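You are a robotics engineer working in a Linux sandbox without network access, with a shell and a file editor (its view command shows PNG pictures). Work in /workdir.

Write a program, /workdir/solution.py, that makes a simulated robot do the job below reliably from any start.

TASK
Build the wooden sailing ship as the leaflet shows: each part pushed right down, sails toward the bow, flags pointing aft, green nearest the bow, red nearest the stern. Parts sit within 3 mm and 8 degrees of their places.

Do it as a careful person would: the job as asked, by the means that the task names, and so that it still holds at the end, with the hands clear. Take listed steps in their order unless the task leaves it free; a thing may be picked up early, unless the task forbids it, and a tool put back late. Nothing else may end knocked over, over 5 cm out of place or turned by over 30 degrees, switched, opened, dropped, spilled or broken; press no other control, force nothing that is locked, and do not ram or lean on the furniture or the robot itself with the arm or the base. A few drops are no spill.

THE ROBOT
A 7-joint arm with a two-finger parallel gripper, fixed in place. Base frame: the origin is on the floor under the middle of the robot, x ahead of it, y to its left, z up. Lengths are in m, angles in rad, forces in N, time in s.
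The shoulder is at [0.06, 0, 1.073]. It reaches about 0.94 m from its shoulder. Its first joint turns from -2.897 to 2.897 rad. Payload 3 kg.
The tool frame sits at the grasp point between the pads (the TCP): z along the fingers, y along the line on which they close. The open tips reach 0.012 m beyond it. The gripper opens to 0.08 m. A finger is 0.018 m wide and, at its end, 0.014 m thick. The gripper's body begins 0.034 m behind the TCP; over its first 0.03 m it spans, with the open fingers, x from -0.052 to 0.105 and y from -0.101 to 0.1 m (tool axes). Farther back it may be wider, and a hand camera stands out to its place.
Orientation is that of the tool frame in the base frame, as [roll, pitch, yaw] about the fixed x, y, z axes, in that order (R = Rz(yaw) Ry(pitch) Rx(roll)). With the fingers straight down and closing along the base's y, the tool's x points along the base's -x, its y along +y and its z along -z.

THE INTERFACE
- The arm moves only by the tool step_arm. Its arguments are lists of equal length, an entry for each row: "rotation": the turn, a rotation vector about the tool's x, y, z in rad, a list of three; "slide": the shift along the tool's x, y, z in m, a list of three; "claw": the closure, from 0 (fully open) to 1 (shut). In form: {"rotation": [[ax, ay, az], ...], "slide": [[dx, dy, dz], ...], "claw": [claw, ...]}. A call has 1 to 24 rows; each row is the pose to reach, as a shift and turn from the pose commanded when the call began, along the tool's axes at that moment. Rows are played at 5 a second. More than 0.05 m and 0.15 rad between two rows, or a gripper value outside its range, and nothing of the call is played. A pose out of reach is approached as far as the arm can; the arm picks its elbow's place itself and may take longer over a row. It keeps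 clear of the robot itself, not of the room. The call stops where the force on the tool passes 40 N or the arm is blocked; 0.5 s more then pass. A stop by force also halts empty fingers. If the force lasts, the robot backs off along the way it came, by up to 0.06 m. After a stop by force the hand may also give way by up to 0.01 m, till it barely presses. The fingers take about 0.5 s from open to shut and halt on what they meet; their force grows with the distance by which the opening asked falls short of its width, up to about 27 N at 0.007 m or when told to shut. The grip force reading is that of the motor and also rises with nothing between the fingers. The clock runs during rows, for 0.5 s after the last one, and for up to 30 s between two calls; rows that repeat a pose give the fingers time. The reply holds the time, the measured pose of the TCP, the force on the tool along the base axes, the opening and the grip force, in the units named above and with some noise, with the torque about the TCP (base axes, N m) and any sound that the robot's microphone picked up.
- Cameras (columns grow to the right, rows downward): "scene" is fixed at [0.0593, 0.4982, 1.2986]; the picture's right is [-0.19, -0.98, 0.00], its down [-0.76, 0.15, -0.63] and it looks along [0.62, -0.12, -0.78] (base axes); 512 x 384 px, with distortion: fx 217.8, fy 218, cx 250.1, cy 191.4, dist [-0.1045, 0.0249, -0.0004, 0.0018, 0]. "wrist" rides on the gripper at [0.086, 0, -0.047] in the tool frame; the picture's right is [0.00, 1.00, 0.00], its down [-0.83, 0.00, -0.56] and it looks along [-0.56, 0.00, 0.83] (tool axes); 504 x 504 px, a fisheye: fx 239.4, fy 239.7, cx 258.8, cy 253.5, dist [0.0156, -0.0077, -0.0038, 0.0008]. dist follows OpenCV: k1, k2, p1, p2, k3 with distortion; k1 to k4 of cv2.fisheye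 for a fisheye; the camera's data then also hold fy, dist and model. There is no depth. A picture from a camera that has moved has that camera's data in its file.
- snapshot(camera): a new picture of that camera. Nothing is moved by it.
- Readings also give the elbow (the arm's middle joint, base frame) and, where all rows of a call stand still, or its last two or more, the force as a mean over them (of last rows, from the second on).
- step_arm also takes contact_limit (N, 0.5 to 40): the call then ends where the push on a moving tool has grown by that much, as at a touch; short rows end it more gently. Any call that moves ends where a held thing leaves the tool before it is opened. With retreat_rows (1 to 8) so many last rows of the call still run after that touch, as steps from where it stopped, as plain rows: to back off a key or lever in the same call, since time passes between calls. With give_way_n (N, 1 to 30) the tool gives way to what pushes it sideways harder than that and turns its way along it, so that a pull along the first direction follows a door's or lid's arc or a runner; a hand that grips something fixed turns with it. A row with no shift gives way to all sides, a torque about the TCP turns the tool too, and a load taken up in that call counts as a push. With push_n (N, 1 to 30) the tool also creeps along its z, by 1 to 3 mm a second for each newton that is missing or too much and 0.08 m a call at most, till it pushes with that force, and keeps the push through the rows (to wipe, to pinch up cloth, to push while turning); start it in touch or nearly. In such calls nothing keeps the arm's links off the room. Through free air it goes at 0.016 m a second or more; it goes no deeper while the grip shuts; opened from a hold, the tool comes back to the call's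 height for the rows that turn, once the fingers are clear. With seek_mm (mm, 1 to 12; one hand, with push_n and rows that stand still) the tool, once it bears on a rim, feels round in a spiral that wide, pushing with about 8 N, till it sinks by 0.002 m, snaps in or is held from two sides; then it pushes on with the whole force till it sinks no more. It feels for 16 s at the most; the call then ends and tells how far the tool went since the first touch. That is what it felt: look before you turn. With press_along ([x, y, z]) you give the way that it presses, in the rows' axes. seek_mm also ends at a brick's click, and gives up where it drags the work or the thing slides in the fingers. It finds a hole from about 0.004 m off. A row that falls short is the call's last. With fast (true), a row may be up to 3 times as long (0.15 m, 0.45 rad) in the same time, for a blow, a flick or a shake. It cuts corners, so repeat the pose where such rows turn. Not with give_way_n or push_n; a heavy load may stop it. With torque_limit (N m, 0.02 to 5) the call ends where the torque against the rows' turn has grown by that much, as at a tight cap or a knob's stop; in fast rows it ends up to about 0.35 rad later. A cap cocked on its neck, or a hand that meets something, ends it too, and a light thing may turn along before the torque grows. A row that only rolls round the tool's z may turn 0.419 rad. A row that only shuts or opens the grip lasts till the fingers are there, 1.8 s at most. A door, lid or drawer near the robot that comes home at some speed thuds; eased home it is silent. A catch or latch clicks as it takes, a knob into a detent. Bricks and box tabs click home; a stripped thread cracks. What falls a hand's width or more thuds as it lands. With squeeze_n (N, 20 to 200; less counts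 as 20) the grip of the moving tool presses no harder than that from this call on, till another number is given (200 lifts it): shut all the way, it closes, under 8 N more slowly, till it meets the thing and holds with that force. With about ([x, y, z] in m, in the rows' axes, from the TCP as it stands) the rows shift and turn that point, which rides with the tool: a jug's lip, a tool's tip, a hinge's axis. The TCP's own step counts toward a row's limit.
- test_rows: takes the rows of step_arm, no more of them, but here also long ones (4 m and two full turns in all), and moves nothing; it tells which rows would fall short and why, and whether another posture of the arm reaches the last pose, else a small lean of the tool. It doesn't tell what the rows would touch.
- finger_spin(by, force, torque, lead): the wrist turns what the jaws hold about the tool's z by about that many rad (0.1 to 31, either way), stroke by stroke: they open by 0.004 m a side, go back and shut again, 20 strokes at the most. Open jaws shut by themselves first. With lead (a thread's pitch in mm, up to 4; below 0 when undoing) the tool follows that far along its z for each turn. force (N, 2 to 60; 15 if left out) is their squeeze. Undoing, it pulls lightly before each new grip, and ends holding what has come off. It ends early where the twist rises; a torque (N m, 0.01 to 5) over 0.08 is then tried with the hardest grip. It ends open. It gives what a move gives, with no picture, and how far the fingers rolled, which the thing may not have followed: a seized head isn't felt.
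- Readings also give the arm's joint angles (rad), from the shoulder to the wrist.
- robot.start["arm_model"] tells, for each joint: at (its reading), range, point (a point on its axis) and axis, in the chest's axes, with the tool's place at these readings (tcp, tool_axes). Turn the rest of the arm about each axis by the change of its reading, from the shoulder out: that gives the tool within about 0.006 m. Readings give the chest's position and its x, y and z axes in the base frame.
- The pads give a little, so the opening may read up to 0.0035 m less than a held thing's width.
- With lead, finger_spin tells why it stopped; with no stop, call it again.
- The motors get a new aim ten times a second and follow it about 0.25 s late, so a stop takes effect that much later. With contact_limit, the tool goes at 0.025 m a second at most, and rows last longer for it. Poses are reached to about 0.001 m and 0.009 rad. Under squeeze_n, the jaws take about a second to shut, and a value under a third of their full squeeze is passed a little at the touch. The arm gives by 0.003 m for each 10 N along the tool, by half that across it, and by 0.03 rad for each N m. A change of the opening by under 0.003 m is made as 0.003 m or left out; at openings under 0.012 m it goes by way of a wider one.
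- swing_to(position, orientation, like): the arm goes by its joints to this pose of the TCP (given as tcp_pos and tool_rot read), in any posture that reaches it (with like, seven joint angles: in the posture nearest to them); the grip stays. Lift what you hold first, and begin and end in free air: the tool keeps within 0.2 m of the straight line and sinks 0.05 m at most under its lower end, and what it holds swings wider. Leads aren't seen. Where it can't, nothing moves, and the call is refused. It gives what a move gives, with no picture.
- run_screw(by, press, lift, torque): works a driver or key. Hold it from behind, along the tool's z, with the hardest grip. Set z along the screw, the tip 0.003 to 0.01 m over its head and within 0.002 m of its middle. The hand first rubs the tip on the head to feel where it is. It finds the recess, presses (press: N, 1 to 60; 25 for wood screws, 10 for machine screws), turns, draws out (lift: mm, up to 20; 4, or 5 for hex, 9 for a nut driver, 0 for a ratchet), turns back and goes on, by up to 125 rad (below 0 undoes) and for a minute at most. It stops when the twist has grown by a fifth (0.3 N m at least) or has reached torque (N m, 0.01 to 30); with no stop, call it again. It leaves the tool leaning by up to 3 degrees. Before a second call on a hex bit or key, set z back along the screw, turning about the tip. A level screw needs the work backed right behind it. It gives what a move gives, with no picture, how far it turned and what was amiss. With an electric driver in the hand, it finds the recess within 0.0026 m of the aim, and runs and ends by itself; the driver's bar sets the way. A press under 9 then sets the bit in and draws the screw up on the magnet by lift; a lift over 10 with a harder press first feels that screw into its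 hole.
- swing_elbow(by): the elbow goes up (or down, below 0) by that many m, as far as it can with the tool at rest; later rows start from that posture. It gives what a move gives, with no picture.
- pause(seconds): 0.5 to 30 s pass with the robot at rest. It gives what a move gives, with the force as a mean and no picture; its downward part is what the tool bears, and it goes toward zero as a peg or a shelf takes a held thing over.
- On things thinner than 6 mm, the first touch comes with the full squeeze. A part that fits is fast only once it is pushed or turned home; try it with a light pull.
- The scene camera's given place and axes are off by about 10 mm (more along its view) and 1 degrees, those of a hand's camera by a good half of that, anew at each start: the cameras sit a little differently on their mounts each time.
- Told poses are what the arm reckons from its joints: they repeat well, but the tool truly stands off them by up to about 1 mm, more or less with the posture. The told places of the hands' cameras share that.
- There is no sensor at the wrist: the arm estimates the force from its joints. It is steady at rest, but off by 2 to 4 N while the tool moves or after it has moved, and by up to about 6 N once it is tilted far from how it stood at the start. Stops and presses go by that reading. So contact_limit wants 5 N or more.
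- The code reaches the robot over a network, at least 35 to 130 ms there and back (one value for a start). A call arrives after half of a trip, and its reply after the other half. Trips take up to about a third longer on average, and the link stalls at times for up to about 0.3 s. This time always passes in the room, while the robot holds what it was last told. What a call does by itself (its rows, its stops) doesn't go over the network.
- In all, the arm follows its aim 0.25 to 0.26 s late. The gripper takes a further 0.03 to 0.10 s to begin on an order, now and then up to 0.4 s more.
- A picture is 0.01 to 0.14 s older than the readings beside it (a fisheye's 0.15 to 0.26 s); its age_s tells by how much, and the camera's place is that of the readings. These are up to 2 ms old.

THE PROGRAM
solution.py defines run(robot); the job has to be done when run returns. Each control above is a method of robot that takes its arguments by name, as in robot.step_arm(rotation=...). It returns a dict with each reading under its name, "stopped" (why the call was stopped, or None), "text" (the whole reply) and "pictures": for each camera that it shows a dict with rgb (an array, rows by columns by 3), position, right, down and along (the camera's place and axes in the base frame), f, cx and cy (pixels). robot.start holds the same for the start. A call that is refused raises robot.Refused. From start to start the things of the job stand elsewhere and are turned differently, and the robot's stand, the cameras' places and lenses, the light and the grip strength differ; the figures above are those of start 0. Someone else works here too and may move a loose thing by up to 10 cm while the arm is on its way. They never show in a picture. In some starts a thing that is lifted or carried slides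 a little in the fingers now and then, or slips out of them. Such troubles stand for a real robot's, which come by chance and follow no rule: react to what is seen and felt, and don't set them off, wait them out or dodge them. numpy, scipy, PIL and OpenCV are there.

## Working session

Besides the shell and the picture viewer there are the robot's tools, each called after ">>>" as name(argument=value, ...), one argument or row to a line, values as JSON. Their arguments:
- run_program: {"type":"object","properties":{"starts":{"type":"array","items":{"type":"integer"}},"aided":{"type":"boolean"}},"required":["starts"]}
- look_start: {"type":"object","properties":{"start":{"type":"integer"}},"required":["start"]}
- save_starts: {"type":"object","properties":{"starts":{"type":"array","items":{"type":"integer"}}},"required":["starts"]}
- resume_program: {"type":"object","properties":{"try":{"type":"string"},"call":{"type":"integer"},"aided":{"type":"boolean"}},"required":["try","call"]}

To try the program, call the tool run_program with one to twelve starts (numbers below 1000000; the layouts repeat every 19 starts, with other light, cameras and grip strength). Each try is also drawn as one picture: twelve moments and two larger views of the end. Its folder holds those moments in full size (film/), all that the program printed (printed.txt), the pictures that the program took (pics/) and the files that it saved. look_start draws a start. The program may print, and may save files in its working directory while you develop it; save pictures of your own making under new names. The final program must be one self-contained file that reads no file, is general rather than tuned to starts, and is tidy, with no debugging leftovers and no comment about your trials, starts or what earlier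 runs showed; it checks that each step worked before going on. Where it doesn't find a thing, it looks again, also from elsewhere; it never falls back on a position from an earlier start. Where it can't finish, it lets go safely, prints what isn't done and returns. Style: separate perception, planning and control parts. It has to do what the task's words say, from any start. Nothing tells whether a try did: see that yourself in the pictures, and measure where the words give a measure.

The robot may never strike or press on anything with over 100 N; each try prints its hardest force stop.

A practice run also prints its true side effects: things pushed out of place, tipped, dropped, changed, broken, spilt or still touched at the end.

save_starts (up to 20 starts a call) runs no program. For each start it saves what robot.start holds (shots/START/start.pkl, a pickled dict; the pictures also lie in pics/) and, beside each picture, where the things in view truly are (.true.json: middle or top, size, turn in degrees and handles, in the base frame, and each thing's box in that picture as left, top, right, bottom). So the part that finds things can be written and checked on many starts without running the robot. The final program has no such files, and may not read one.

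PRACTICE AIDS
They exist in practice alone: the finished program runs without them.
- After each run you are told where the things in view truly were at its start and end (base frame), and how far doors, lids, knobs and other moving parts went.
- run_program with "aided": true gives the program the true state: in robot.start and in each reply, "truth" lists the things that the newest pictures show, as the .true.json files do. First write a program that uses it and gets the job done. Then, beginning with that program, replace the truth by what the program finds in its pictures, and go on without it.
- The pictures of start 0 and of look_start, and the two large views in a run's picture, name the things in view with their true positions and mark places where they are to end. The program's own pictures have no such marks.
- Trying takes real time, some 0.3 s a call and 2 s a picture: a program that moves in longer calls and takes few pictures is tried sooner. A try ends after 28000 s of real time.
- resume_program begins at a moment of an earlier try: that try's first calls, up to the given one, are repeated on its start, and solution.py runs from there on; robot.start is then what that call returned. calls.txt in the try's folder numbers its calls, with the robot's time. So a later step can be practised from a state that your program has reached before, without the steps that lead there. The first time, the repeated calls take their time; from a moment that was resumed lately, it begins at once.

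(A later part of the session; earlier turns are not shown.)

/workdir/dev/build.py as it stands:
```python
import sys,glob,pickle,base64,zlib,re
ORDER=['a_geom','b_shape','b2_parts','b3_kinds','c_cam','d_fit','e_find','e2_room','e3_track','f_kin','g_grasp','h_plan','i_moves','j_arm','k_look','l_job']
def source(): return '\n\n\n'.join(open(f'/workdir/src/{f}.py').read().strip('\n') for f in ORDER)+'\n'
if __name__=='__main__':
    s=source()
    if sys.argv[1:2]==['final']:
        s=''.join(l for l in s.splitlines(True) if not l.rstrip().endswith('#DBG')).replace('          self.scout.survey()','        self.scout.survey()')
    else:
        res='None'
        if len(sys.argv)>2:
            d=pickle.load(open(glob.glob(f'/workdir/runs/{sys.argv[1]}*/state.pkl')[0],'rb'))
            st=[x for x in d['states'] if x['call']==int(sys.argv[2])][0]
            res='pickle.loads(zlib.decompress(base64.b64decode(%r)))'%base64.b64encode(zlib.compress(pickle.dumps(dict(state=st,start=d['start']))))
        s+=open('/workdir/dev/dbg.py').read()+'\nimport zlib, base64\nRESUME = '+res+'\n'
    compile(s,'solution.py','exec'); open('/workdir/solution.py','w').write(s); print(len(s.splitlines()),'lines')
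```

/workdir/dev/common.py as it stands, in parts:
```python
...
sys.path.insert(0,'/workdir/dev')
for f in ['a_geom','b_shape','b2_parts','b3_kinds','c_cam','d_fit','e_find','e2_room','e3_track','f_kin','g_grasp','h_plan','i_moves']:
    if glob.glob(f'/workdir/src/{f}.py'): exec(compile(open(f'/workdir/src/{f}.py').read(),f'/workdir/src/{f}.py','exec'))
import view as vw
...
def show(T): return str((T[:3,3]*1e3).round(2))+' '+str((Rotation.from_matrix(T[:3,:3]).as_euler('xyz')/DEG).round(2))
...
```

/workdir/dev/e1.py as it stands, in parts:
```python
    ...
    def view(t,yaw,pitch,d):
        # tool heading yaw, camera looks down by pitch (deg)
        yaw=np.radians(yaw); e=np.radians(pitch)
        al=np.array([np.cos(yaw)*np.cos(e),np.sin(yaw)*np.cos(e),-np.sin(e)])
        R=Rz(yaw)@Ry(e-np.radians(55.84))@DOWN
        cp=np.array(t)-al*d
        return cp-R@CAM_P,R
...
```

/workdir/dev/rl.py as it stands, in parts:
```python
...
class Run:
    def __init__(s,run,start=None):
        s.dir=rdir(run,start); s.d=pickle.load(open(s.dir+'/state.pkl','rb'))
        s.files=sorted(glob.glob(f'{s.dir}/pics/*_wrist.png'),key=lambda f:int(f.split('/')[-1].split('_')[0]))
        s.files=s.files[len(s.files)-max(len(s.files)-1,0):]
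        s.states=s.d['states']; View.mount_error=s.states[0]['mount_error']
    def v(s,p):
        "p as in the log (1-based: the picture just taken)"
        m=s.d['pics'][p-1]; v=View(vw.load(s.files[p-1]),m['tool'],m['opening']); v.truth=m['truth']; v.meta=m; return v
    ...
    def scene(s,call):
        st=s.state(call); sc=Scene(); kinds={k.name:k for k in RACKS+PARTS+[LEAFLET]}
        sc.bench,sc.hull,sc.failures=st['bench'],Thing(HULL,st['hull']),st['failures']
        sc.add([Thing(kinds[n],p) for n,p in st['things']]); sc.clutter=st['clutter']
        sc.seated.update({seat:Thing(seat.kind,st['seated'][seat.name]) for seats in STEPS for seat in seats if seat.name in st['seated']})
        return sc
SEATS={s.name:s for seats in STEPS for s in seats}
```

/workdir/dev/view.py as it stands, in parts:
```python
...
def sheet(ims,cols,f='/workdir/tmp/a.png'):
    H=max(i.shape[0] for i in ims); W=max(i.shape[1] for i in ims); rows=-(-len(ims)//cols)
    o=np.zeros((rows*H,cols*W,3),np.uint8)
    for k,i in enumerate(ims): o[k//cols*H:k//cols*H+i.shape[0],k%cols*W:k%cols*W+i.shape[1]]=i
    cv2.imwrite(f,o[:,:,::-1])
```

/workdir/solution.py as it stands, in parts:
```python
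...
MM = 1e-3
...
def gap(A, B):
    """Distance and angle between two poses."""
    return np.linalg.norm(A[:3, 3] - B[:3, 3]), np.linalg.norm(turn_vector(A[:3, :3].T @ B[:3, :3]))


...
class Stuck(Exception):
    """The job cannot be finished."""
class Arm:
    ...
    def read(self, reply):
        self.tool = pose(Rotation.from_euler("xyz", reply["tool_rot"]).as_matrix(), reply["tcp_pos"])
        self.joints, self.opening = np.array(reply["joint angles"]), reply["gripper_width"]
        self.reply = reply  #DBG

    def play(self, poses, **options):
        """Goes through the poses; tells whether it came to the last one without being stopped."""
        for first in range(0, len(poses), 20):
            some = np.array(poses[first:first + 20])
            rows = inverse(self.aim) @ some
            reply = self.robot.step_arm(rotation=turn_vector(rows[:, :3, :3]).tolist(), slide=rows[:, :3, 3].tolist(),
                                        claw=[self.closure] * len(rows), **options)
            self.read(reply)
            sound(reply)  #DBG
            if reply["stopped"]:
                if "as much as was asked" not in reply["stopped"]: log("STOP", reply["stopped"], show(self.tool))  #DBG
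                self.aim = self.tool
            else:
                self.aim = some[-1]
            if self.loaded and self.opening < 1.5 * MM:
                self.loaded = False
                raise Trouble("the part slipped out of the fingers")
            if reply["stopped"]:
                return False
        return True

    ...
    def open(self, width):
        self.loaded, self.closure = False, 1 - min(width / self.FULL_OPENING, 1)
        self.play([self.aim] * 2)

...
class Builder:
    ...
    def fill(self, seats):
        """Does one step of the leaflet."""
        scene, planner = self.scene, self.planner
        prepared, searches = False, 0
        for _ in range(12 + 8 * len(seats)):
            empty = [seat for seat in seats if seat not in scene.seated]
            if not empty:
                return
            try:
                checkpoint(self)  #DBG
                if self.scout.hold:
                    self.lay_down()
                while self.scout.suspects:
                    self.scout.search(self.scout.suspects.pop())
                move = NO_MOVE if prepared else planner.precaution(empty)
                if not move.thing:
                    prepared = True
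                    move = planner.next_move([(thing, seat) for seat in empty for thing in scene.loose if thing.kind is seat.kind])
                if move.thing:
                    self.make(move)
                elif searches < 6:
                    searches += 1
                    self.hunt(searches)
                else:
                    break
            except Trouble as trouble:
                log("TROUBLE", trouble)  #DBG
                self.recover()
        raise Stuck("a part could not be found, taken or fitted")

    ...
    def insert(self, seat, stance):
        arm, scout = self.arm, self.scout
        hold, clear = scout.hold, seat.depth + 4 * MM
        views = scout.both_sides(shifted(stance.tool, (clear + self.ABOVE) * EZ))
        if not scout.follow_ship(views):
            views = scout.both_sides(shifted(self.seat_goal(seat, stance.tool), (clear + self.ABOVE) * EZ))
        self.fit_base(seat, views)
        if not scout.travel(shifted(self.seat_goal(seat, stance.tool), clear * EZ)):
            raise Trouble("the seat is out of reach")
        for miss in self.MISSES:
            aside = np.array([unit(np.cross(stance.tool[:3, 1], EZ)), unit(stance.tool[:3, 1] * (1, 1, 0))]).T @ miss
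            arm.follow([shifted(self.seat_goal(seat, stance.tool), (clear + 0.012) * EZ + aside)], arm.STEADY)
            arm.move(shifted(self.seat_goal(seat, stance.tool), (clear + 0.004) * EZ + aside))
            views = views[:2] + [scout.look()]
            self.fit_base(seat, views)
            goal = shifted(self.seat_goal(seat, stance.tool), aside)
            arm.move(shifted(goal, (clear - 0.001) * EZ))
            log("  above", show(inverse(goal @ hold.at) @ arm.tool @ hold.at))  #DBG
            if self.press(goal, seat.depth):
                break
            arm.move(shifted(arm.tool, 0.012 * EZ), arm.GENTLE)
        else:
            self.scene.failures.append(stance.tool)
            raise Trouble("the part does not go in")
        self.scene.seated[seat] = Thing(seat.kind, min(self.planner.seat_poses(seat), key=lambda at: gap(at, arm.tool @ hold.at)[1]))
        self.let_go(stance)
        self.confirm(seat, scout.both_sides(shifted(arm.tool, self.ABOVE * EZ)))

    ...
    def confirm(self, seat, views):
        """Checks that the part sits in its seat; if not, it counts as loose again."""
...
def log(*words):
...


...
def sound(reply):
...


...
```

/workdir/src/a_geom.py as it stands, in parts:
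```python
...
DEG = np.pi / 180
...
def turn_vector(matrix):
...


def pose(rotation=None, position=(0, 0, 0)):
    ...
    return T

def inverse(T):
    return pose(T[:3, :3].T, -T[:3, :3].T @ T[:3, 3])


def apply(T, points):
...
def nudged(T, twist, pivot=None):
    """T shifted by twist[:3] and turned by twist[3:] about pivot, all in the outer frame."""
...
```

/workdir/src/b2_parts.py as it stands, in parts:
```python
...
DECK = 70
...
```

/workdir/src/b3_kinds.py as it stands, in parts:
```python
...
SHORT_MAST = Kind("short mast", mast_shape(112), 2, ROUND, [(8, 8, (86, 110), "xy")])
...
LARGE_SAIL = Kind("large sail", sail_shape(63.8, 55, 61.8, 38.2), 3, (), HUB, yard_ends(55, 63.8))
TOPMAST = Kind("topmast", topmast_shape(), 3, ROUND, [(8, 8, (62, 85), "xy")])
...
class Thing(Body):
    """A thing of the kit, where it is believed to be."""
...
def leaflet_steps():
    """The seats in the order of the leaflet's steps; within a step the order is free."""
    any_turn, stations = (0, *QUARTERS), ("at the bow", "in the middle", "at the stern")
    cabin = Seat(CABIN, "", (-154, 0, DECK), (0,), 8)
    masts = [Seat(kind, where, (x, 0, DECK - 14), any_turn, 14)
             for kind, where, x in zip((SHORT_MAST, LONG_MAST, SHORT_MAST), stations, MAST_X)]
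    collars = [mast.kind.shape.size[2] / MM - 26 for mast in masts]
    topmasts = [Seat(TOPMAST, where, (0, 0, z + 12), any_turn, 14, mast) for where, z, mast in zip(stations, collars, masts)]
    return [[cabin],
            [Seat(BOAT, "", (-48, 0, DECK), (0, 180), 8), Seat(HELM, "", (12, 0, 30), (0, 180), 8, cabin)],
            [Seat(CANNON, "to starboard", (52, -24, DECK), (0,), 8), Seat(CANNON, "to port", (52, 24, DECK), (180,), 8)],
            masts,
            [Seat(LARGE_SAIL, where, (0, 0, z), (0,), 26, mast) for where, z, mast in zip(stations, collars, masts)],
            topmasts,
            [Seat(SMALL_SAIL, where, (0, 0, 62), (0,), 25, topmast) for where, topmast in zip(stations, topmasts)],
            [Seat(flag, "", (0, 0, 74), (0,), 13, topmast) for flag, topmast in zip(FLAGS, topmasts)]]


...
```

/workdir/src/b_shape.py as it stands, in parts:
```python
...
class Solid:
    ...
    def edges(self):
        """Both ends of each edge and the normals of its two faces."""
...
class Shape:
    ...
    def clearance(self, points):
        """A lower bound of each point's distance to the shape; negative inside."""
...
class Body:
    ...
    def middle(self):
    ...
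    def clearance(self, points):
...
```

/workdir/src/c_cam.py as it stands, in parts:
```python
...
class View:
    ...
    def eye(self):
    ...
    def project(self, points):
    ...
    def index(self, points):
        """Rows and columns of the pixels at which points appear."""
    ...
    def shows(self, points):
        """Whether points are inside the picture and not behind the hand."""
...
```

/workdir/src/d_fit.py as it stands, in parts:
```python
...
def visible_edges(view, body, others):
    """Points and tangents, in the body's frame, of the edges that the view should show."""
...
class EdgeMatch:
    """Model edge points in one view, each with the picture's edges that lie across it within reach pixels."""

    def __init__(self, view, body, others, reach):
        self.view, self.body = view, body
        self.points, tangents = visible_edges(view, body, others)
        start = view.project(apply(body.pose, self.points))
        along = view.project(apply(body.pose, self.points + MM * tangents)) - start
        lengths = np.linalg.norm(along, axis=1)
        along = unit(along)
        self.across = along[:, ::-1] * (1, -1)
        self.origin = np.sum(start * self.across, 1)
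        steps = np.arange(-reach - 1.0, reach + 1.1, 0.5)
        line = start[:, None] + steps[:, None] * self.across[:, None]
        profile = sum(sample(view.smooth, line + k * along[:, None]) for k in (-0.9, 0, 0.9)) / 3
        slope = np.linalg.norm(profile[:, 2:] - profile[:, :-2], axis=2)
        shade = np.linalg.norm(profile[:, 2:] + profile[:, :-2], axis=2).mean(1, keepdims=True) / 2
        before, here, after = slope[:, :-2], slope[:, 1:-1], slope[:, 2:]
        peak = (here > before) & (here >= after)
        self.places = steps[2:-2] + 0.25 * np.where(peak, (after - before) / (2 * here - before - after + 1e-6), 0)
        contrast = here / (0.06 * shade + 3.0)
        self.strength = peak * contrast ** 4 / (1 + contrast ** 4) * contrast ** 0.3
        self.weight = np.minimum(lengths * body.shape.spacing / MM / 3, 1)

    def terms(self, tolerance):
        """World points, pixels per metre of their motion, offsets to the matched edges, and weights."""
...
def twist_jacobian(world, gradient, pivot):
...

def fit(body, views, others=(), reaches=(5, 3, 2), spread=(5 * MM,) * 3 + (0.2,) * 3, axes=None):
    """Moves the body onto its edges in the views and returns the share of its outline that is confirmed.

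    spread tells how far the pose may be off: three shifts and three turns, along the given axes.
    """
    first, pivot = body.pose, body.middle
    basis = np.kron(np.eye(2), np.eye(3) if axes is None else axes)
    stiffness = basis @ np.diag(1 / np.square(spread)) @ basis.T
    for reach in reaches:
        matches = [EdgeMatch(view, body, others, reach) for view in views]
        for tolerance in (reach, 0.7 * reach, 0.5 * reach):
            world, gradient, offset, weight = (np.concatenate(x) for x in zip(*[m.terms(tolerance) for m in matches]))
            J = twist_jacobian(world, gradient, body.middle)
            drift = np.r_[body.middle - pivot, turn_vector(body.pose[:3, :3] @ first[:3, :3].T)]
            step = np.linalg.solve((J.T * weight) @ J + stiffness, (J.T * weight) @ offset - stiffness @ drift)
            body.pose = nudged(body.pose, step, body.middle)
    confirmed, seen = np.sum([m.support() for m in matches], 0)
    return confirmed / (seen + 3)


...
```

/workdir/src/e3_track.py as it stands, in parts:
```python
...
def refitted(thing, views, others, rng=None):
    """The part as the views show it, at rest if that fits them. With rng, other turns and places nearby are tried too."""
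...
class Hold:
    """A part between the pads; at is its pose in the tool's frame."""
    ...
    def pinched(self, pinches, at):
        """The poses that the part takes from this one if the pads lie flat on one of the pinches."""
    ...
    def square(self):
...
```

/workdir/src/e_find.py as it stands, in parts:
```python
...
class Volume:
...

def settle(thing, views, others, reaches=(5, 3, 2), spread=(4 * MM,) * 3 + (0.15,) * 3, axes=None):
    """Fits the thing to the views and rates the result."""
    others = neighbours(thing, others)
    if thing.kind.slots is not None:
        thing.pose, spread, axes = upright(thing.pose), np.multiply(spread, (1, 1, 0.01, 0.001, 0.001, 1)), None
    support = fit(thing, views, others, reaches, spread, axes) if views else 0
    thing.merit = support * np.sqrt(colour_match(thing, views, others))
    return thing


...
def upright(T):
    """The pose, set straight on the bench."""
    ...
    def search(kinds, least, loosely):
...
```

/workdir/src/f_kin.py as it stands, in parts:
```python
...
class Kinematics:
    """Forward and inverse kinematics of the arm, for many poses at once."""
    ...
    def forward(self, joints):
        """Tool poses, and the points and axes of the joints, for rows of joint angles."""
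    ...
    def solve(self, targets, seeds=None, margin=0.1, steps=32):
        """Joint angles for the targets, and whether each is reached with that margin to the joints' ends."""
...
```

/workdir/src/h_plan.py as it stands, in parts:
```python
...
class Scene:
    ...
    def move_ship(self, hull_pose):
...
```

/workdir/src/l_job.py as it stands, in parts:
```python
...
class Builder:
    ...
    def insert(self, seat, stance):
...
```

```bash
cd /workdir && cat > tmp/s.py <<'E'
import sys; sys.path.insert(0,'/workdir/dev')
from rl import *
R=Run(13)
kin=Kinematics(R.d['start'])
print(kin.low,kin.high)
for p in range(247,252): print(p,R.d['pics'][p-1]['call'],show(R.d['pics'][p-1]['tool']),R.d['pics'][p-1]['joints'])
for q in ([0.899,0.585,-0.23,1.447,0.483,1.206,1.213],[0.897,0.578,-0.23,1.431,0.475,1.237,1.227]): print(show(kin.forward(np.array([q]))[0][0]))
sc=R.scene(784); print(show(sc.seated[SEATS['topmast at the stern']].pose))
for s in R.states:
    if 780<s['call']<830: print(s['call'],show(s['aim']))
a=cv2.imread(R.dir+'/film/09_955s.png')[:,:,::-1]; print(a.shape)
vw.sheet([a,R.v(249).rgb],2)
E
OMP_NUM_THREADS=1 python tmp/s.py
```

```text
[-2.86234 -1.72788 -2.86234  0.55    -2.86234 -0.57596 -3.64774] [2.86234 1.72788 2.86234 3.03687 2.86234 3.12414 2.07694]
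247 798 [331.86 432.74 802.27] [ 180.     24.61 -120.3 ] [ 0.939  0.447  0.08   2.557  0.068 -0.288 -0.11 ]
248 800 [ 520.07  470.83 1028.4 ] [179.71 -18.63 141.  ] [ 0.937  0.415 -0.264  1.628  0.457  1.21   1.187]
249 802 [ 573.8   533.01 1028.84] [179.55 -18.52 140.63] [ 0.869  0.717 -0.227  1.145  0.478  1.374  1.264]
250 808 [583.86 196.42 796.69] [-179.98   25.21  179.96] [ 0.806  0.565 -0.438  2.384 -0.202 -0.166  0.682]
251 811 [625.43 203.5  796.55] [-179.72   25.31  -30.09] [-0.298  0.853  0.644  1.737 -0.197  1.009 -2.244]
[550.25 505.06 995.58] [179.18 -18.61 139.81]
[ 548.9   504.39 1005.45] [179.84 -18.69 139.57]
[551.8  503.11 886.99] [  -0.42    0.2  -130.68]
784 [ 591.01  416.67 1056.4 ] [-179.11    1.49  139.11]
804 [550.2 504.5 996.3] [179.11 -18.62 139.8 ]
805 [ 549.2  503.9 1005.8] [179.79 -18.62 139.52]
808 [584.36 196.2  796.29] [180.  25. 180.]
(400, 640, 3)
```

View /workdir/tmp/a.png

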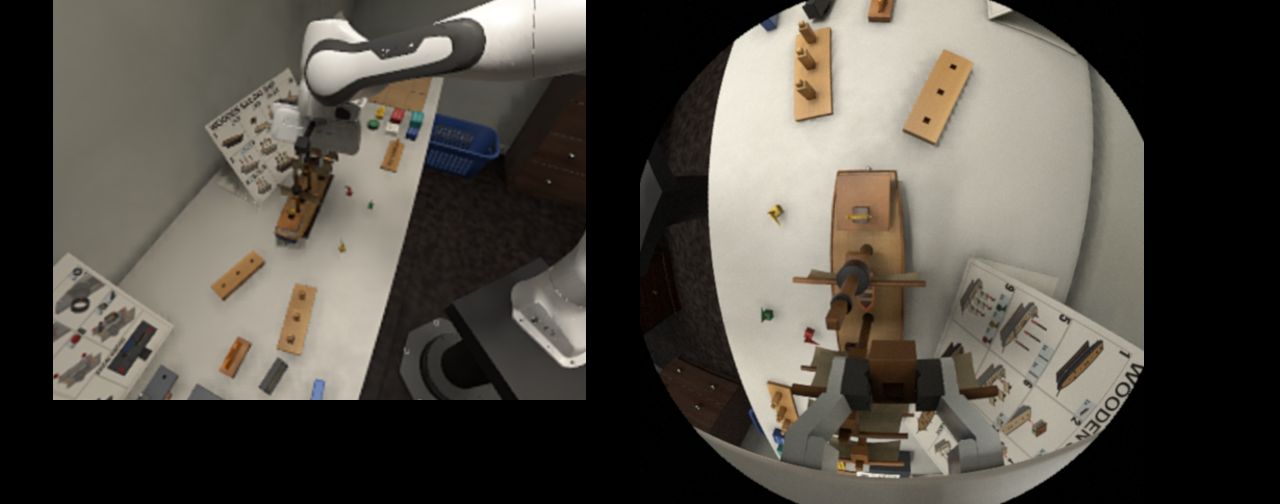

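```bash
cd /workdir && python dev/build.py 013 784 && python - <<'E'
s=open('/workdir/solution.py').read()
s=s.replace('''            sound(reply)  #DBG''','''            sound(reply); log("   call", len(rows), show(some[-1]), "->", show(self.tool), reply["force"], reply["text"][:400] if gap(some[-1], self.tool)[0] > 3 * MM else "")''')
s=s.replace('''                log("TROUBLE", trouble)  #DBG''','''                log("TROUBLE", trouble); raise Stuck("test")''')
s=s.replace('''        self.confirm(seat, scout.both''','''        raise Stuck("done"); self.confirm(seat, scout.both''')
open('/workdir/solution.py','w').write(s)
E
```

```text
2551 lines
```

>>> resume_program(
  try="013_start38",
  call=784,
  aided=true,
)

```text
start 38: the program ran to its end; ended at 981 s after 33 calls; force stops 1, the hardest at 50 N; side effects: kit mizzen top is still touched; kit mizzen small is still touched; kit main small is still touched; picture: runs/014_start38/film.png
truly, at the start (base frame, m): ship hull middle [0.642, 0.427, 0.791], turned -41.0 degrees; ship cabin middle [0.364, 0.34, 0.759], turned 2.0 degrees; ship helm middle [0.425, 0.28, 0.759], turned -10.0 degrees; lifeboat middle [0.599, 0.156, 0.748], turned 35.0 degrees; model cannon middle [0.268, 0.394, 0.751], turned 77.0 degrees; model cannon middle [0.716, -0.062, 0.751], turned 5.0 degrees; short mast middle [0.446, 0.719, 0.803], turned -63.0 degrees; large sail middle [0.235, 0.64, 0.784], turned -35.0 degrees; topmast middle [0.475, 0.234, 0.783], turned -21.0 degrees; small sail middle [0.587, 0.169, 0.756], turned 80.0 degrees; red flag middle [0.614, 0.308, 0.758], turned -151.0 degrees; long mast middle [0.424, 0.764, 0.813], turned -63.0 degrees; large sail middle [0.28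, 0.609, 0.784], turned -35.0 degrees; topmast middle [0.796, 0.197, 0.783], turned 24.0 degrees; small sail middle [0.716, 0.06, 0.779], turned -45.0 degrees; yellow flag middle [0.428, 0.418, 0.758], turned 174.0 degrees
truly, at the end (base frame, m): ship hull middle [0.642, 0.427, 0.791], turned -41.0 degrees; ship cabin middle [0.506, 0.544, 0.829], turned -41.0 degrees; ship helm middle [0.515, 0.536, 0.859], turned -41.0 degrees; lifeboat middle [0.587, 0.474, 0.818], turned 139.0 degrees; model cannon middle [0.644, 0.388, 0.821], turned -41.0 degrees; model cannon middle [0.681, 0.431, 0.821], turned 139.0 degrees; short mast middle [0.553, 0.507, 0.851], turned -131.0 degrees; large sail middle [0.556, 0.505, 0.866], turned -43.0 degrees; topmast middle [0.556, 0.511, 0.936], turned 47.0 degrees; small sail middle [0.554, 0.498, 0.961], turned -42.0 degrees; red flag middle [0.614, 0.308, 0.758], turned -151.0 degrees; long mast middle [0.625, 0.442, 0.861], turned -131.0 degrees; large sail middle [0.629, 0.439, 0.887], turned -41.0 degrees; yellow flag middle [0.428, 0.418, 0.758], turned 174.0 degrees; green flag middle [0.523, 0.27, 0.758], turned -45.0 degrees; mast block middle [0.446, 0.719, 0.751], turned -64.0 degrees
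Stopped, as test.
Not fitted: small sail at the stern, green flag, yellow flag, red flag
```

```bash
cd /workdir; tail -n 26 runs/014_start38/log.txt | cut -c1-420
```

```text
tool_rot: [3.114, -0.96, 2.471]
force: [-2.3, 1.1, 12.4]
mean force: [-1.75, 1.18, 12.52]
moment: [-0.6, -0.85, -0.22]
gripper_width: 0.0177
gripper_force: 20.3
joint angles: [0.588, 0.702, -0.016, 1.375, 0.916, 1.501, 0.976]
elbow: [0.2829, 0.1469, 1.2612]
joints allow a turn about the tool's z of: [1.047, -4.712]
chest position: [-0.0002, 0.0001, 1
 980 c816 p12 SHORT 0.006 0.02 [ 0.588  0.702 -0.016  1.375  0.916  1.501  0.976]
 981 c817 p12    call 3 [542.5 500.8 964.4|-42.4 -118.2 -23.2] -> [543.3 503.1 988.3|-42.1 -120.3 -24.4] [-1.5, -1.8, 6.4] time_s: 980.7
tcp_pos: [0.5433, 0.5031, 0.9883]
tool_rot: [3.079, -0.949, 2.501]
force: [-1.5, -1.8, 6.4]
moment: [0.03, -0.04, -0.37]
gripper_width: 0.0177
gripper_force: 19.9
joint angles: [0.585, 0.716, -0.007, 1.353, 0.909, 1.487, 0.967]
elbow: [0.285, 0.1479, 1.257]
joints allow a turn about the tool's z of: [1.047, -5.411]
chest position: [-0.0003, -0.0, 1.0729]
chest axes: [[1.0, 0.0, 0.000
 981 c817 p12 STOP stopped in row 3: the force on the tool passed its limit at 50 N (the readings are from after the stop); the commanded pose is now the measured one [543.3 503.1 988.3|-42.1 -120.3 -24.4]
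 981 c817 p12 TROUBLE the arm was stopped on its way
 981 c817 p12 checkpoint cpu 11
```

```bash
cd /workdir && grep -v "^[a-z]" runs/014_start38/log.txt | cut -c1-200 | tail -n 32; python - <<'E'
import cv2,glob
f=sorted(glob.glob('/workdir/runs/014_start38/film/*'));print(f)
E
```

```text
 945 c792 p4   seen 0.72 [0.0 -0.2 -0.2|0.1 -0.0 0.1] truth[1. 2. 1.] yaw0 tilt43
 947 c793 p4    call 4 [333.3 434.2 802.4|-78.6 137.1 17.0] -> [334.1 434.2 802.5|-78.1 137.3 17.0] [-1.5, 0.9, 0.6] 
 948 c794 p4    call 2 [333.3 434.2 799.5|-78.6 137.1 17.0] -> [334.1 434.0 799.2|-78.1 137.3 17.0] [-1.7, 1.1, 1.0] 
 950 c796 p5    call 7 [332.4 434.8 764.9|-79.1 136.7 17.0] -> [333.2 434.7 764.8|-78.8 137.1 17.1] [-1.7, -0.1, 1.1] 
 951 c797 p5    call 2 [332.2 434.1 764.9|-78.9 136.5 17.1] -> [332.6 433.4 764.9|-78.7 136.6 17.1] [0.1, 2.3, 1.1] 
 951 c798 p6   at part 0.57 [-0.0 0.0 0.1|-0.0 -0.0 -0.0] tool [1.0 -0.4 -0.7|0.1 -0.2 -0.0] [0.1, 2.3, 1.1]
 953 c799 p6    call 3 [332.2 434.1 764.9|-78.9 136.5 17.1] -> [332.7 433.4 764.9|-78.7 136.6 17.1] [0.1, 2.3, 1.1] 
 955 c800 p6    call 6 [332.2 434.1 784.9|-78.9 136.5 17.1] -> [332.7 433.5 784.8|-78.7 136.6 17.1] [-1.0, 1.9, 1.4] 
 956 c801 p6    call 4 [332.2 434.1 804.9|-78.9 136.5 17.1] -> [332.8 433.9 804.7|-78.7 136.6 17.1] [-2.6, 0.2, 0.5] 
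 956 c802 p7   slid? 0.54 0.61 [4.5 0.1 -3.2|-0.3 -0.1 -0.5]
 956 c802 p7   held 0.61 open 17.3 square [-6.2 0.2 2.2|0.1 0.1 0.5]
 961 c803 p7    call 16 [515.7 467.2 1014.6|-52.4 -153.9 -9.1] -> [516.0 466.2 1014.6|-52.2 -153.9 -8.9] [-1.0, 1.3, 0.4] 
 963 c805 p8    call 5 [566.1 529.3 1015.2|-52.4 -153.9 -9.1] -> [571.0 531.2 1015.3|-52.4 -153.7 -9.0] [-2.1, -0.2, 0.9] time_s: 962.9
 963 c805 p8 SHORT 0.0052 0.003 [ 0.86   0.717 -0.208  1.175  0.464  1.353  1.234]
 963 c806 p9   hull 0.19 [-0.5 4.4 -0.0|-0.0 0.0 0.6]
 964 c807 p9    call 2 [571.1 531.5 1021.8|-52.3 -153.6 -9.2] -> [571.0 531.1 1021.5|-52.4 -153.7 -9.0] [-1.5, 1.5, 1.1] 
 967 c808 p9    call 12 [589.9 384.4 1037.9|52.2 -161.1 5.1] -> [590.3 384.0 1038.2|52.2 -161.2 4.9] [-1.8, 1.0, 1.5] 
 967 c809 p10   hull again 0.33 [-4.5 1.7 0.0|0.0 -0.0 -2.2]
 971 c810 p10    call 12 [512.0 473.8 982.6|-55.6 -153.6 -9.3] -> [512.1 474.2 982.5|-55.3 -153.8 -9.2] [0.9, 0.4, 0.9] 
 971 c811 p11   slid? 0.13 0.25 [7.8 -0.0 -4.5|-0.1 -20.3 0.4]
 974 c812 p11    call 4 [566.1 532.7 982.6|-55.6 -153.6 -9.3] -> [576.7 537.7 983.0|-55.8 -153.6 -9.6] [-3.6, -0.2, 2.9] time_s: 973.7
 974 c812 p11 SHORT 0.0117 0.004 [ 0.873  0.759 -0.215  1.187  0.473  1.281  1.255]
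 974 c812 p11   elbow [ 0.873  0.759 -0.215  1.187  0.473  1.281  1.255]
 976 c814 p11    call 3 [566.1 532.7 982.6|-55.6 -153.6 -9.3] -> [565.7 533.0 984.0|-55.7 -153.8 -9.8] [-1.3, 0.2, 5.2] 
 976 c815 p12   slid? 0.28 0.35 [6.8 -0.1 3.0|0.3 -17.5 -0.8]
 976 c815 p12   base 0.06 [2.4 -0.6 0.1|-0.0 -0.0 0.0] held 0.35 [-0.0 0.0 0.0|0.0 0.0 0.0]
 980 c816 p12    call 8 [542.5 500.8 986.6|-42.4 -118.2 -23.2] -> [537.8 499.1 989.8|-42.5 -119.3 -23.4] [-2.3, 1.1, 12.4] time_s: 979.6
 980 c816 p12 SHORT 0.006 0.02 [ 0.588  0.702 -0.016  1.375  0.916  1.501  0.976]
 981 c817 p12    call 3 [542.5 500.8 964.4|-42.4 -118.2 -23.2] -> [543.3 503.1 988.3|-42.1 -120.3 -24.4] [-1.5, -1.8, 6.4] time_s: 980.7
 981 c817 p12 STOP stopped in row 3: the force on the tool passed its limit at 50 N (the readings are from after the stop); the commanded pose is now the measured one [543.3 503.1 988.3|-42.1 -120.3 -
 981 c817 p12 TROUBLE the arm was stopped on its way
 981 c817 p12 checkpoint cpu 11
['/workdir/runs/014_start38/film/00_0s.png', '/workdir/runs/014_start38/film/01_38s.png', '/workdir/runs/014_start38/film/02_61s.png', '/workdir/runs/014_start38/film/03_127s.png', '/workdir/runs/014_start38/film/04_178s.png', '/workdir/runs/014_start38/film/05_248s.png', '/workdir/runs/014_start38/film/06_307s.png', '/workdir/runs/014_start38/film/07_423s.png', '/workdir/runs/014_start38/film/08_594s.png', '/workdir/runs/014_start38/film/09_774s.png', '/workdir/runs/014_start38/film/10_860s.png', '/workdir/runs/014_start38/film/11_981s.png']
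```

```bash
cd /workdir && grep -A14 "c812 p11    call" runs/014_start38/log.txt | cut -c1-250; awk '$1>=803' runs/014_start38/calls.txt | tr '\n' ';'; grep -c . runs/014_start38/log.txt; grep -v "^[a-z]" runs/014_start38/log.txt | head -12 | cut -c1-220
```

```text
 974 c812 p11    call 4 [566.1 532.7 982.6|-55.6 -153.6 -9.3] -> [576.7 537.7 983.0|-55.8 -153.6 -9.6] [-3.6, -0.2, 2.9] time_s: 973.7
tcp_pos: [0.5767, 0.5377, 0.983]
tool_rot: [3.129, -0.307, 2.447]
force: [-3.6, -0.2, 2.9]
mean force: [-2.69, 0.53, 2.88]
moment: [-0.22, -0.3, -0.17]
gripper_width: 0.0175
gripper_force: 20.1
joint angles: [0.873, 0.759, -0.215, 1.187, 0.473, 1.281, 1.255]
elbow: [0.251, 0.2, 1.2471]
joints allow a turn about the tool's z of: [0.873, -5.236]
chest position: [-0.0, 0.0002, 1.0729]
c
 974 c812 p11 SHORT 0.0117 0.004 [ 0.873  0.759 -0.215  1.187  0.473  1.281  1.255]
 974 c812 p11   elbow [ 0.873  0.759 -0.215  1.187  0.473  1.281  1.255]
803 961.0 s step_arm;804 961.1 s snapshot;805 962.9 s step_arm;806 963.0 s snapshot;807 964.1 s step_arm;808 967.2 s step_arm;809 967.2 s snapshot;810 970.9 s step_arm;811 971.0 s snapshot;812 973.7 s step_arm;813 974.6 s swing_elbow;814 975.8 s step_arm;815 975.9 s snapshot;816 979.6 s step_arm;817 980.7 s step_arm;101
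   0 c784 p0 /workdir/runs/014_start38 2 True
   0 c784 p0 checkpoint cpu 2
   0 c784 p0 MOVE small sail a-42 r0@343,451 -> small sail at the stern direct 2.1 w18 tilt 24
 939 c785 p0    call 16 [367.1 413.1 832.6|-78.7 137.0 16.9] -> [365.1 410.8 832.6|-79.3 137.2 16.7] [-0.4, 1.3, 1.7] time_s: 939.1

 939 c785 p0 SHORT 0.003 0.009 [ 0.723  0.347  0.185  2.58  -0.021 -0.192 -0.143]
 941 c787 p1    call 4 [298.0 453.4 832.6|-78.7 137.0 16.9] -> [298.4 453.4 832.8|-78.5 136.9 16.8] [-1.1, 1.2, 1.7] 
 941 c788 p2   seen 0.68 [-0.1 -0.0 0.2|-0.1 -0.0 -0.2] truth[1. 2. 1.] yaw0 tilt43
 941 c788 p2   hull 0.68 [0.3 -4.3 0.0|0.0 0.0 2.0]
 941 c788 p2 checkpoint cpu 4
 941 c788 p2 MOVE small sail a-42 r0@343,451 -> small sail at the stern direct 2.9 w18 tilt 24
 943 c789 p2    call 3 [298.6 454.5 834.6|-78.5 137.2 17.0] -> [298.7 454.0 834.9|-78.5 136.9 16.8] [-1.5, 1.4, 2.9] 
```

```bash
cd /workdir
cat src/e2_room.py
```

```text
# =============================================================================
# Perception: the bench, the hull, the leaflet and the clutter
# =============================================================================

def climb(score, starts, spread, rng, rounds=10):
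    """The best row of parameters that a random search finds near the best of the starts, and its score."""
    def scores(rows):
        return np.concatenate([score(rows[k:k + 200]) for k in range(0, len(rows), 200)])

    rows = np.array(starts, float)
    for shrink in np.geomspace(1, 0.1, rounds):
        best = rows[np.argsort(-scores(rows))[:8]]
        rows = np.r_[best, np.repeat(best, 24, 0) + rng.normal(size=(24 * len(best), len(spread))) * spread * shrink]
    values = scores(rows)
    return rows[values.argmax()], values.max()


def standing_poses(rows):
    """Poses on the bench, from rows of x, y and heading."""
    poses = np.tile(np.eye(4), (len(rows), 1, 1))
    poses[:, :3, :3] = turn(np.outer(rows[:, 2], EZ))
    poses[:, :2, 3], poses[:, 2, 3] = rows[:, :2], BENCH_Z
    return poses


def spread_over(poses, points):
    """The points at each of the poses."""
    return (points @ poses[:, :3, :3].transpose(0, 2, 1) + poses[:, None, :3, 3]).astype(np.float32)


def find_bench(views, rng):
    """A frame on the bench's front edge, with x along the edge and y across the bench."""
    strip = np.array([(x, y, 0) for y in (-0.016, -0.004, 0.004, 0.016) for x in np.linspace(-0.45, 0.45, 30)])

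    def frames(rows):
        return standing_poses(np.c_[rows[:, 1] * np.cos(rows[:, 0]), rows[:, 1] * np.sin(rows[:, 0]), rows[:, 0] - np.pi / 2])

    def score(rows):
        points = spread_over(frames(rows), strip)
        paleness = sum(view.materials[..., BENCH][view.index(points)] * view.mask[view.index(points)] / 255 for view in views)
        return paleness[:, 60:].mean(1) - paleness[:, :60].mean(1)

    starts = itertools.product(np.arange(-90, 135, 2) * DEG, np.arange(0.2, 0.7, 0.015))
    return frames(climb(score, list(starts), (DEG, 0.005), rng)[0][None])[0]


def deck_score(views, rows):
    """How plainly the views show the deck, for rows of the hull's x, y and heading and of a shift of the camera."""
    rail = np.array(mirrored(RAIL, DECK)) * MM
    rail = np.linspace(rail, np.roll(rail, -1, 0), 2, endpoint=False).reshape(-1, 3)
    outward = unit(rail * (0.1, 1, 0))
    inside = np.r_[rail - 0.006 * outward, rail - 0.02 * outward]
    points = spread_over(standing_poses(rows), np.r_[inside, rail + 0.006 * outward, rail + 0.02 * outward])
    total = seen = 0
    for view in views:
        at = view.index(points - (rows[:, None, 3:] @ view.camera[:3, :3].T).astype(np.float32))
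        total = total + view.materials[..., PINE][at] * view.mask[at] / 255
        seen = seen + view.mask[at]
    pine = total / (seen + 0.3)
    return pine[:, :len(inside)].mean(1) - pine[:, len(inside):].mean(1)


def find_hull(views, bench, rng, near=None):
    """The hull's rough pose, anywhere on the bench or near an earlier pose; or None."""
    if near is None:
        places, angles = apply(bench, np.mgrid[-0.45:0.45:0.03, 0.08:0.55:0.02, 0:1].reshape(3, -1).T), np.arange(0, 360, 15) * DEG
    else:
        places, angles = apply(near, np.mgrid[-0.13:0.14:0.02, -0.13:0.14:0.01, 0:1].reshape(3, -1).T), np.arange(-48, 49, 6) * DEG + heading(near[:3, 0])
    starts = [(x, y, angle, 0, 0, 0) for x, y, _ in places for angle in angles]
    row, score = climb(lambda rows: deck_score(views, rows), starts, (0.02, 0.02, 0.1, 0, 0, 0), rng)
    return Thing(HULL, standing_poses(row[None])[0]) if score > (0.3 if near is None else 0.1) else None


def calibrate_on(hull, views, rng):
    """Brings hull and camera roughly into agreement by the deck's colour, then finely by the edges."""
    x, y, angle = *hull.pose[:2, 3], heading(hull.pose[:3, 0])
    row, _ = max((climb(lambda rows: deck_score(views, rows), [(x, y, angle + flip, 0, 0, 0)],
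                        (0.012, 0.012, 0.04, 0.005, 0.005, 0.008), rng, 14) for flip in (0, np.pi)), key=lambda r: r[1])
    hull.pose, View.mount_error = standing_poses(row[None])[0], View.mount_error @ pose(None, row[3:])
    return calibrate(hull, views)


def find_leaflet(views, bench, hull, rng):
    """The leaflet, as the leaning plane behind the hull on which the views agree about the print; or None."""
    along, across, _ = apply(inverse(bench), hull.pose[:3, 3])
    views = sorted(views, key=lambda view: np.linalg.norm(view.eye - apply(bench, (along, across + 0.2, 0.08))))[:12]
    clear = [view.mask & ~view.covered_by([hull]) for view in views]
    prints = [cv2.GaussianBlur(np.log(v.smooth[..., 2] + 6), (0, 0), 1.5) for v in views]
    prints = [np.clip(image - cv2.blur(image, (21, 21)), -0.15, 0.15) * seen for image, seen in zip(prints, clear)]
    slope = np.array([0, np.cos(61.5 * DEG), np.sin(61.5 * DEG)])

    def frames(rows):
        return standing_poses(np.c_[apply(bench, np.c_[np.full(len(rows), along), rows])[:, :2], rows[:, 1] + heading(bench[:3, 0])])

    def agreement(rows, columns, heights):
        points = spread_over(frames(rows), (columns[:, None, None] * EX + heights[:, None] * slope).reshape(-1, 3))
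        places = [view.index(points) for view in views]
        ink = np.array([image[at] for image, at in zip(prints, places)])
        count = sum(seen[at].astype(np.float32) for seen, at in zip(clear, places))
        shared = (ink.sum(0) ** 2 - np.sum(ink ** 2, 0)) / (count * (count - 1) + 2)
        return shared.reshape(len(rows), len(columns), -1).mean(2) / 0.15 ** 2

    starts = itertools.product(across + np.arange(0.06, 0.35, 0.006), np.arange(-15, 16, 3) * DEG)
    columns, heights = np.linspace(-0.15, 0.15, 36), np.linspace(0.02, 0.17, 16)
    row, score = climb(lambda rows: agreement(rows, columns, heights).mean(1), list(starts), (0.003, DEG), rng, 4)
    if score < 0.05:
        return None
    columns = np.arange(-0.45, 0.45, 0.003)
    printed = ndimage.uniform_filter1d(agreement(row[None], columns, np.linspace(0.01, 0.19, 60))[0], 5)
    printed = np.clip(printed / score - 0.3, -0.1, 0.3)
    middle = columns[np.convolve(printed, np.sqrt(np.hanning(142)).clip(0, 0.5), "same").argmax()]
    return Thing(LEAFLET, frames(row[None])[0] @ pose(None, middle * EX))


def find_clutter(volume, things):
    """Points on whatever else stands on the bench. Gaps in it count as filled, as pale things hardly show."""
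    accounted = np.zeros(volume.counts[:2], np.uint8)
    for thing in things:
        cv2.fillConvexPoly(accounted, cv2.convexHull(apply(volume.unframe @ thing.pose, thing.shape.outmost)[:, 1::-1].astype(np.int32)), 1)
    filled = ndimage.binary_dilation(volume.evidence[BENCH] > 100, np.ones((1, 1, 3), bool))
    heights = np.logical_and.accumulate(filled[..., 1:], 2).sum(2) * ~ndimage.binary_dilation(accounted, iterations=5)
    heights = ndimage.grey_opening(heights * (heights > 4), (3, 3))
    heights = np.maximum(heights, ndimage.grey_closing(heights, (31, 31)) * (accounted == 0))
    heights = ndimage.maximum_filter(heights + 2 * (heights > 0), 2)[::2, ::2, None] // 2
    layers = np.arange(1, heights.max() + 1)
    return apply(volume.frame, 2 * (np.argwhere((layers <= heights) & (layers >= ndimage.minimum_filter(heights, 3))) + EZ))
```

```bash
cd /workdir && python - <<'E'
import re
def sub(f,a,b,n=1):
    s=open(f'src/{f}.py').read(); assert s.count(a)>=1,(f,a); assert n!=1 or s.count(a)==1,(f,a,s.count(a)); open(f'src/{f}.py','w').write(s.replace(a,b))
open('dev/ed.py','w').write('''def sub(f,a,b,n=1):
    p=f'/workdir/src/{f}.py' if '/' not in f else f
    s=open(p).read(); assert s.count(a)>=1,('missing',f,a[:80]); assert n!=1 or s.count(a)==1,('many',f,a[:80],s.count(a)); open(p,'w').write(s.replace(a,b))
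def between(f,a,b,new):
    "replace from the start of a up to (not including) b; b None = end of file"
    p=f'/workdir/src/{f}.py' if '/' not in f else f
    s=open(p).read(); assert s.count(a)==1,('start',f,a,s.count(a)); i=s.index(a); j=len(s) if b is None else s.index(b,i+1); open(p,'w').write(s[:i]+new+s[j:])
''')
sub('a_geom','''def inverse(T):
    return pose(T[:3, :3].T, -T[:3, :3].T @ T[:3, 3])
''','''def inverse(T):
    return np.linalg.inv(T)
''')
sub('d_fit','''    def __init__(self, view, body, others, reach):
        self.view, self.body = view, body
        self.points, tangents = visible_edges(view, body, others)
        start = view.project(apply(body.pose, self.points))
        along = view.project(apply(body.pose, self.points + MM * tangents)) - start''','''    def __init__(self, view, body, others, reach, edges=visible_edges):
        self.view, self.body = view, body
        self.points, self.tangents = edges(view, body, others)
        start = view.project(apply(body.pose, self.points))
        along = view.project(apply(body.pose, self.points + MM * self.tangents)) - start''')
sub('d_fit','''def fit(body, views, others=(), reaches=(5, 3, 2), spread=(5 * MM,) * 3 + (0.2,) * 3, axes=None):
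    """Moves the body onto its edges in the views and returns the share of its outline that is confirmed.

    spread tells how far the pose may be off: three shifts and three turns, along the given axes.
    """
    first, pivot = body.pose, body.middle
    basis = np.kron(np.eye(2), np.eye(3) if axes is None else axes)
    stiffness = basis @ np.diag(1 / np.square(spread)) @ basis.T
    for reach in reaches:
        matches = [EdgeMatch(view, body, others, reach) for view in views]
        for tolerance in (reach, 0.7 * reach, 0.5 * reach):
            world, gradient, offset, weight = (np.concatenate(x) for x in zip(*[m.terms(tolerance) for m in matches]))
            J = twist_jacobian(world, gradient, body.middle)
            drift = np.r_[body.middle - pivot, turn_vector(body.pose[:3, :3] @ first[:3, :3].T)]
            step = np.linalg.solve((J.T * weight) @ J + stiffness, (J.T * weight) @ offset - stiffness @ drift)
            body.pose = nudged(body.pose, step, body.middle)''','''def fit(body, views, others, reaches, spread, frame=None, edges=visible_edges):
    """Moves the body onto its edges in the views and returns the share of its outline that is confirmed.

    spread tells how far the pose may be off: three shifts and three turns in the frame, by default at the body's middle.
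    """
    first, frame = body.pose, pose(None, body.middle) if frame is None else frame
    basis = np.kron(np.eye(2), frame[:3, :3])
    stiffness = basis @ np.diag(1 / np.square(spread)) @ basis.T
    drift = np.zeros(6)
    for reach in reaches:
        matches = [EdgeMatch(view, body, others, reach, edges) for view in views]
        for tolerance in (reach, 0.7 * reach, 0.5 * reach):
            world, gradient, offset, weight = (np.concatenate(x) for x in zip(*[m.terms(tolerance) for m in matches]))
            J = twist_jacobian(world, gradient, frame[:3, 3] + drift[:3])
            drift += np.linalg.solve((J.T * weight) @ J + stiffness, (J.T * weight) @ offset - stiffness @ drift)
            body.pose = nudged(first, drift, frame[:3, 3])''')
sub('e_find','''spread=(4 * MM,) * 3 + (0.15,) * 3, axes=None):''','''spread=(4 * MM,) * 3 + (0.15,) * 3, frame=None):''')
sub('e_find','''        thing.pose, spread, axes = upright(thing.pose), np.multiply(spread, (1, 1, 0.01, 0.001, 0.001, 1)), None
    support = fit(thing, views, others, reaches, spread, axes) if views else 0''','''        thing.pose, spread = upright(thing.pose), np.multiply(spread, (1, 1, 0.01, 0.001, 0.001, 1))
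    support = fit(thing, views, others, reaches, spread, frame) if views else 0''')
sub('b3_kinds','(x, 0, DECK - 14), any_turn, 14)','(x, 0, DECK - 15), any_turn, 15)')
E
grep -n "mast_shape" -A5 src/b2_parts.py | head -8; cat > tmp/s.py <<'E'
import sys; sys.path.insert(0,'/workdir/dev')
from rl import *
R=Run(13)
def trace(view,kind,at):
    body=Thing(kind,view.tool@at); m=EdgeMatch(view,body,[],2)
    w,g,o,wt=m.terms(1.2); k=wt>0.4*m.weight
    return apply(inverse(body.pose),w+g*(o/np.sum(g*g,1))[:,None])[k],m.tangents[k]
def edges_of(P,T):
    def f(view,body,others):
        k=view.shows(apply(body.pose,P)); return P[k],T[k]
    return f
def track(view,kind,at,e,spread,reaches=(3,2)):
    b=Thing(kind,view.tool@at); m=fit(b,[view],[],reaches,spread,view.tool,e); return inverse(view.tool)@b.pose,m
def still(view,kind,at,e):
    c,s=EdgeMatch(view,Thing(kind,view.tool@at),[],2,e).support(); return c/(s+3)
def sh(T): return "[%s|%s]" % (" ".join("%.1f" % x for x in T[:3, 3] * 1e3), " ".join("%.1f" % x for x in turn_vector(T[:3, :3]) / DEG))
import re
L=open(R.dir+'/log.txt').read().split('\n')
for i,l in enumerate(L):
    if 'at part' in l:
        p=int(re.search(r' p(\d+)',l)[1]); c=int(re.search(r' c(\d+)',l)[1])
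        if p>230: break
        nxt=[x for x in L[i:] if 'press' in x or 'laid' in x][0]; pe=int(re.search(r' p(\d+)',nxt)[1])-(2 if 'laid' in nxt else 0)
        sc=R.scene(c); V=[R.v(q) for q in range(p-3,p+1)]; v=V[-1]
        th=min(sc.loose,key=lambda t:t.clearance(v.tool[None,:3,3])[0]); th=refitted(th,V,sc.things)
        if th.kind in (LARGE_SAIL,TOPMAST,SHORT_MAST) and p%2: continue
        at=inverse(v.tool)@th.pose; P,T=trace(v,th.kind,at); e=edges_of(P,T)
        h=Hold(th,v.tool,R.v(p+1).opening); fl=list(h.pinched(th.kind.pinches,at))
        if not fl: continue
        v=R.v(p+1); a2,m=track(v,th.kind,fl[0],e,(.7*MM,.2*MM,.7*MM,.003,.02,.003))
        print(th.kind.name,p,len(P),'flat',sh(fl[0]@inverse(at)),'shut %.2f->%.2f'%(still(v,th.kind,fl[0],e),m),sh(a2@inverse(fl[0])))
        e=edges_of(*trace(v,th.kind,a2)); out=[]
        for q in range(p+2,pe+1):
            v=R.v(q); a3,m=track(v,th.kind,a2,e,(3*MM,.05*MM,3*MM,.001,.15,.001)); d=a3@inverse(a2)
            out.append('%.2f->%.2f (%.1f %.1f %.1f)'%(still(v,th.kind,a2,e),m,d[0,3]*1e3,d[2,3]*1e3,turn_vector(d[:3,:3])[1]/DEG))
        print('     ',*out)
E
OMP_NUM_THREADS=1 python tmp/s.py
```

```text
60:def mast_shape(length):
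61-    collar = length - 26
62-    return Shape([peg(0, 0, (5.7, 8, 8), (0, 2, 14), TEAK), rod((0, 0, 14), (0, 0, 16.5), 7.6, DARK),
63-                  rod((0, 0, 16.5), (0, 0, collar - 4), 5.9, TEAK), rod((0, 0, collar - 4), (0, 0, collar), 7.6, DARK),
64-                  stud(0, 0, collar, length)])
65-
--
67:def topmast_shape():
cabin 34 165 flat [0.0 -0.3 -0.0|0.0 0.0 0.3] shut 0.65->0.81 [0.1 0.3 -0.2|0.1 -0.1 0.0]
      0.84->0.86 (0.0 0.2 0.3) 0.87->0.90 (-0.1 0.2 0.2) 0.84->0.89 (-0.0 0.2 0.3)
helm 44 77 flat [-0.0 0.4 0.0|0.4 0.0 0.1] shut 0.84->0.89 [-0.1 0.1 -0.1|-0.0 -0.1 0.0]
      0.91->0.91 (-0.2 0.2 -0.6) 0.91->0.91 (-0.3 0.2 -0.2) 0.41->0.42 (-0.1 0.1 -0.3)
small sail 55 111 flat [-0.0 -0.1 0.0|-0.2 0.0 -0.1] shut 0.74->0.83 [0.0 0.1 -0.3|0.1 0.3 -0.1]
      0.75->0.79 (0.3 -0.2 -0.5)
lifeboat 63 103 flat [0.0 -0.4 -0.0|0.1 0.0 0.1] shut 0.39->0.70 [-0.0 -0.0 -0.4|0.0 -0.6 0.0]
      0.66->0.77 (0.0 0.2 0.3) 0.72->0.82 (-0.2 0.3 0.1) 0.63->0.78 (-0.2 0.4 0.4)
cannon 97 137 flat [0.0 1.1 0.0|0.1 -0.0 -0.1] shut 0.24->0.63 [-0.2 0.2 -0.6|-0.0 -0.5 0.0]
      0.76->0.77 (0.0 0.2 -0.0) 0.77->0.76 (-0.4 0.4 -0.5) 0.57->0.59 (-0.4 0.4 -0.5)
yellow flag 126 124 flat [-15.5 -4.1 0.1|0.4 -0.0 51.7] shut 0.04->0.07 [0.1 -0.3 -0.0|-0.1 0.1 -0.1]
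      0.55->0.56 (-0.1 0.3 0.6) 0.66->0.66 (0.2 -0.1 0.1) 0.57->0.58 (-0.1 0.5 0.9)
short mast 136 182 flat [0.0 0.2 0.0|0.1 0.0 -0.4] shut 0.87->0.94 [0.0 0.2 0.2|0.0 0.1 0.0]
      0.93->0.93 (0.2 -0.1 -0.1) 0.94->0.94 (0.1 -0.0 -0.1) 0.81->0.81 (-0.0 0.0 0.0)
long mast 146 232 flat [0.0 0.9 0.0|0.1 0.0 -0.3] shut 0.88->0.91 [0.2 0.2 -0.2|0.2 0.1 0.1]
      0.76->0.77 (-0.2 0.1 0.4) 0.86->0.88 (-0.1 0.1 0.2) 0.77->0.77 (0.3 -0.2 0.1)
short mast 156 182 flat [0.0 -0.1 -0.0|0.2 0.0 0.7] shut 0.93->0.94 [-0.0 0.1 0.0|-0.0 0.2 0.0]
      0.88->0.89 (-0.1 0.1 -0.1) 0.92->0.92 (0.2 -0.1 -0.2) 0.77->0.77 (-0.7 0.5 0.2)
large sail 166 205 flat [-0.0 0.7 0.0|0.0 -0.0 0.2] shut 0.32->0.85 [0.4 0.2 -1.1|0.1 0.4 -0.2]
      0.90->0.90 (0.1 -0.1 -0.1) 0.91->0.91 (-0.0 0.0 0.0) 0.93->0.93 (0.1 -0.0 -0.1)
large sail 176 201 flat [0.0 0.8 0.0|0.1 -0.0 -0.1] shut 0.72->0.87 [-0.1 0.2 -0.2|0.2 0.1 -0.2]
      0.94->0.94 (0.1 -0.1 -0.2) 0.94->0.94 (0.0 -0.0 -0.1) 0.93->0.93 (0.0 0.0 -0.1)
large sail 186 208 flat [0.0 0.7 0.0|0.4 -0.0 -0.0] shut 0.38->0.78 [-0.2 0.2 -0.6|-0.2 0.3 0.0]
      0.93->0.93 (0.0 -0.0 -0.2) 0.94->0.95 (-0.0 0.0 -0.1) 0.93->0.94 (-0.1 0.1 -0.1)
topmast 196 196 flat [0.0 0.5 -0.0|-0.0 0.0 -1.6] shut 0.79->0.87 [0.3 -0.1 -0.5|0.0 0.0 0.0]
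      0.73->0.73 (-0.8 0.5 0.3) 0.79->0.79 (-0.8 0.5 0.3) 0.69->0.70 (-0.8 0.5 0.4)
topmast 206 190 flat [0.0 0.3 0.0|0.1 -0.0 -0.4] shut 0.93->0.95 [-0.3 0.1 -0.1|0.1 0.3 0.0]
      0.93->0.93 (-0.1 0.1 0.0) 0.95->0.95 (-0.2 0.2 -0.0) 0.87->0.87 (0.0 0.0 -0.0)
topmast 216 186 flat [-0.0 -0.1 0.0|-0.1 0.0 -2.8] shut 0.89->0.93 [0.2 0.1 0.1|0.1 0.0 0.0]
      0.93->0.93 (-0.5 0.2 0.3) 0.94->0.94 (-0.4 0.2 0.2) 0.91->0.92 (-0.6 0.3 0.3)
small sail 226 140 flat [-0.0 -0.2 0.0|-0.1 -0.0 -0.0] shut 0.82->0.88 [-0.3 0.1 -0.2|0.0 0.9 -0.0]
      0.90->0.92 (0.3 -0.0 -0.4) 0.87->0.89 (0.1 0.1 -0.5) 0.90->0.92 (0.1 0.2 -0.5)
```

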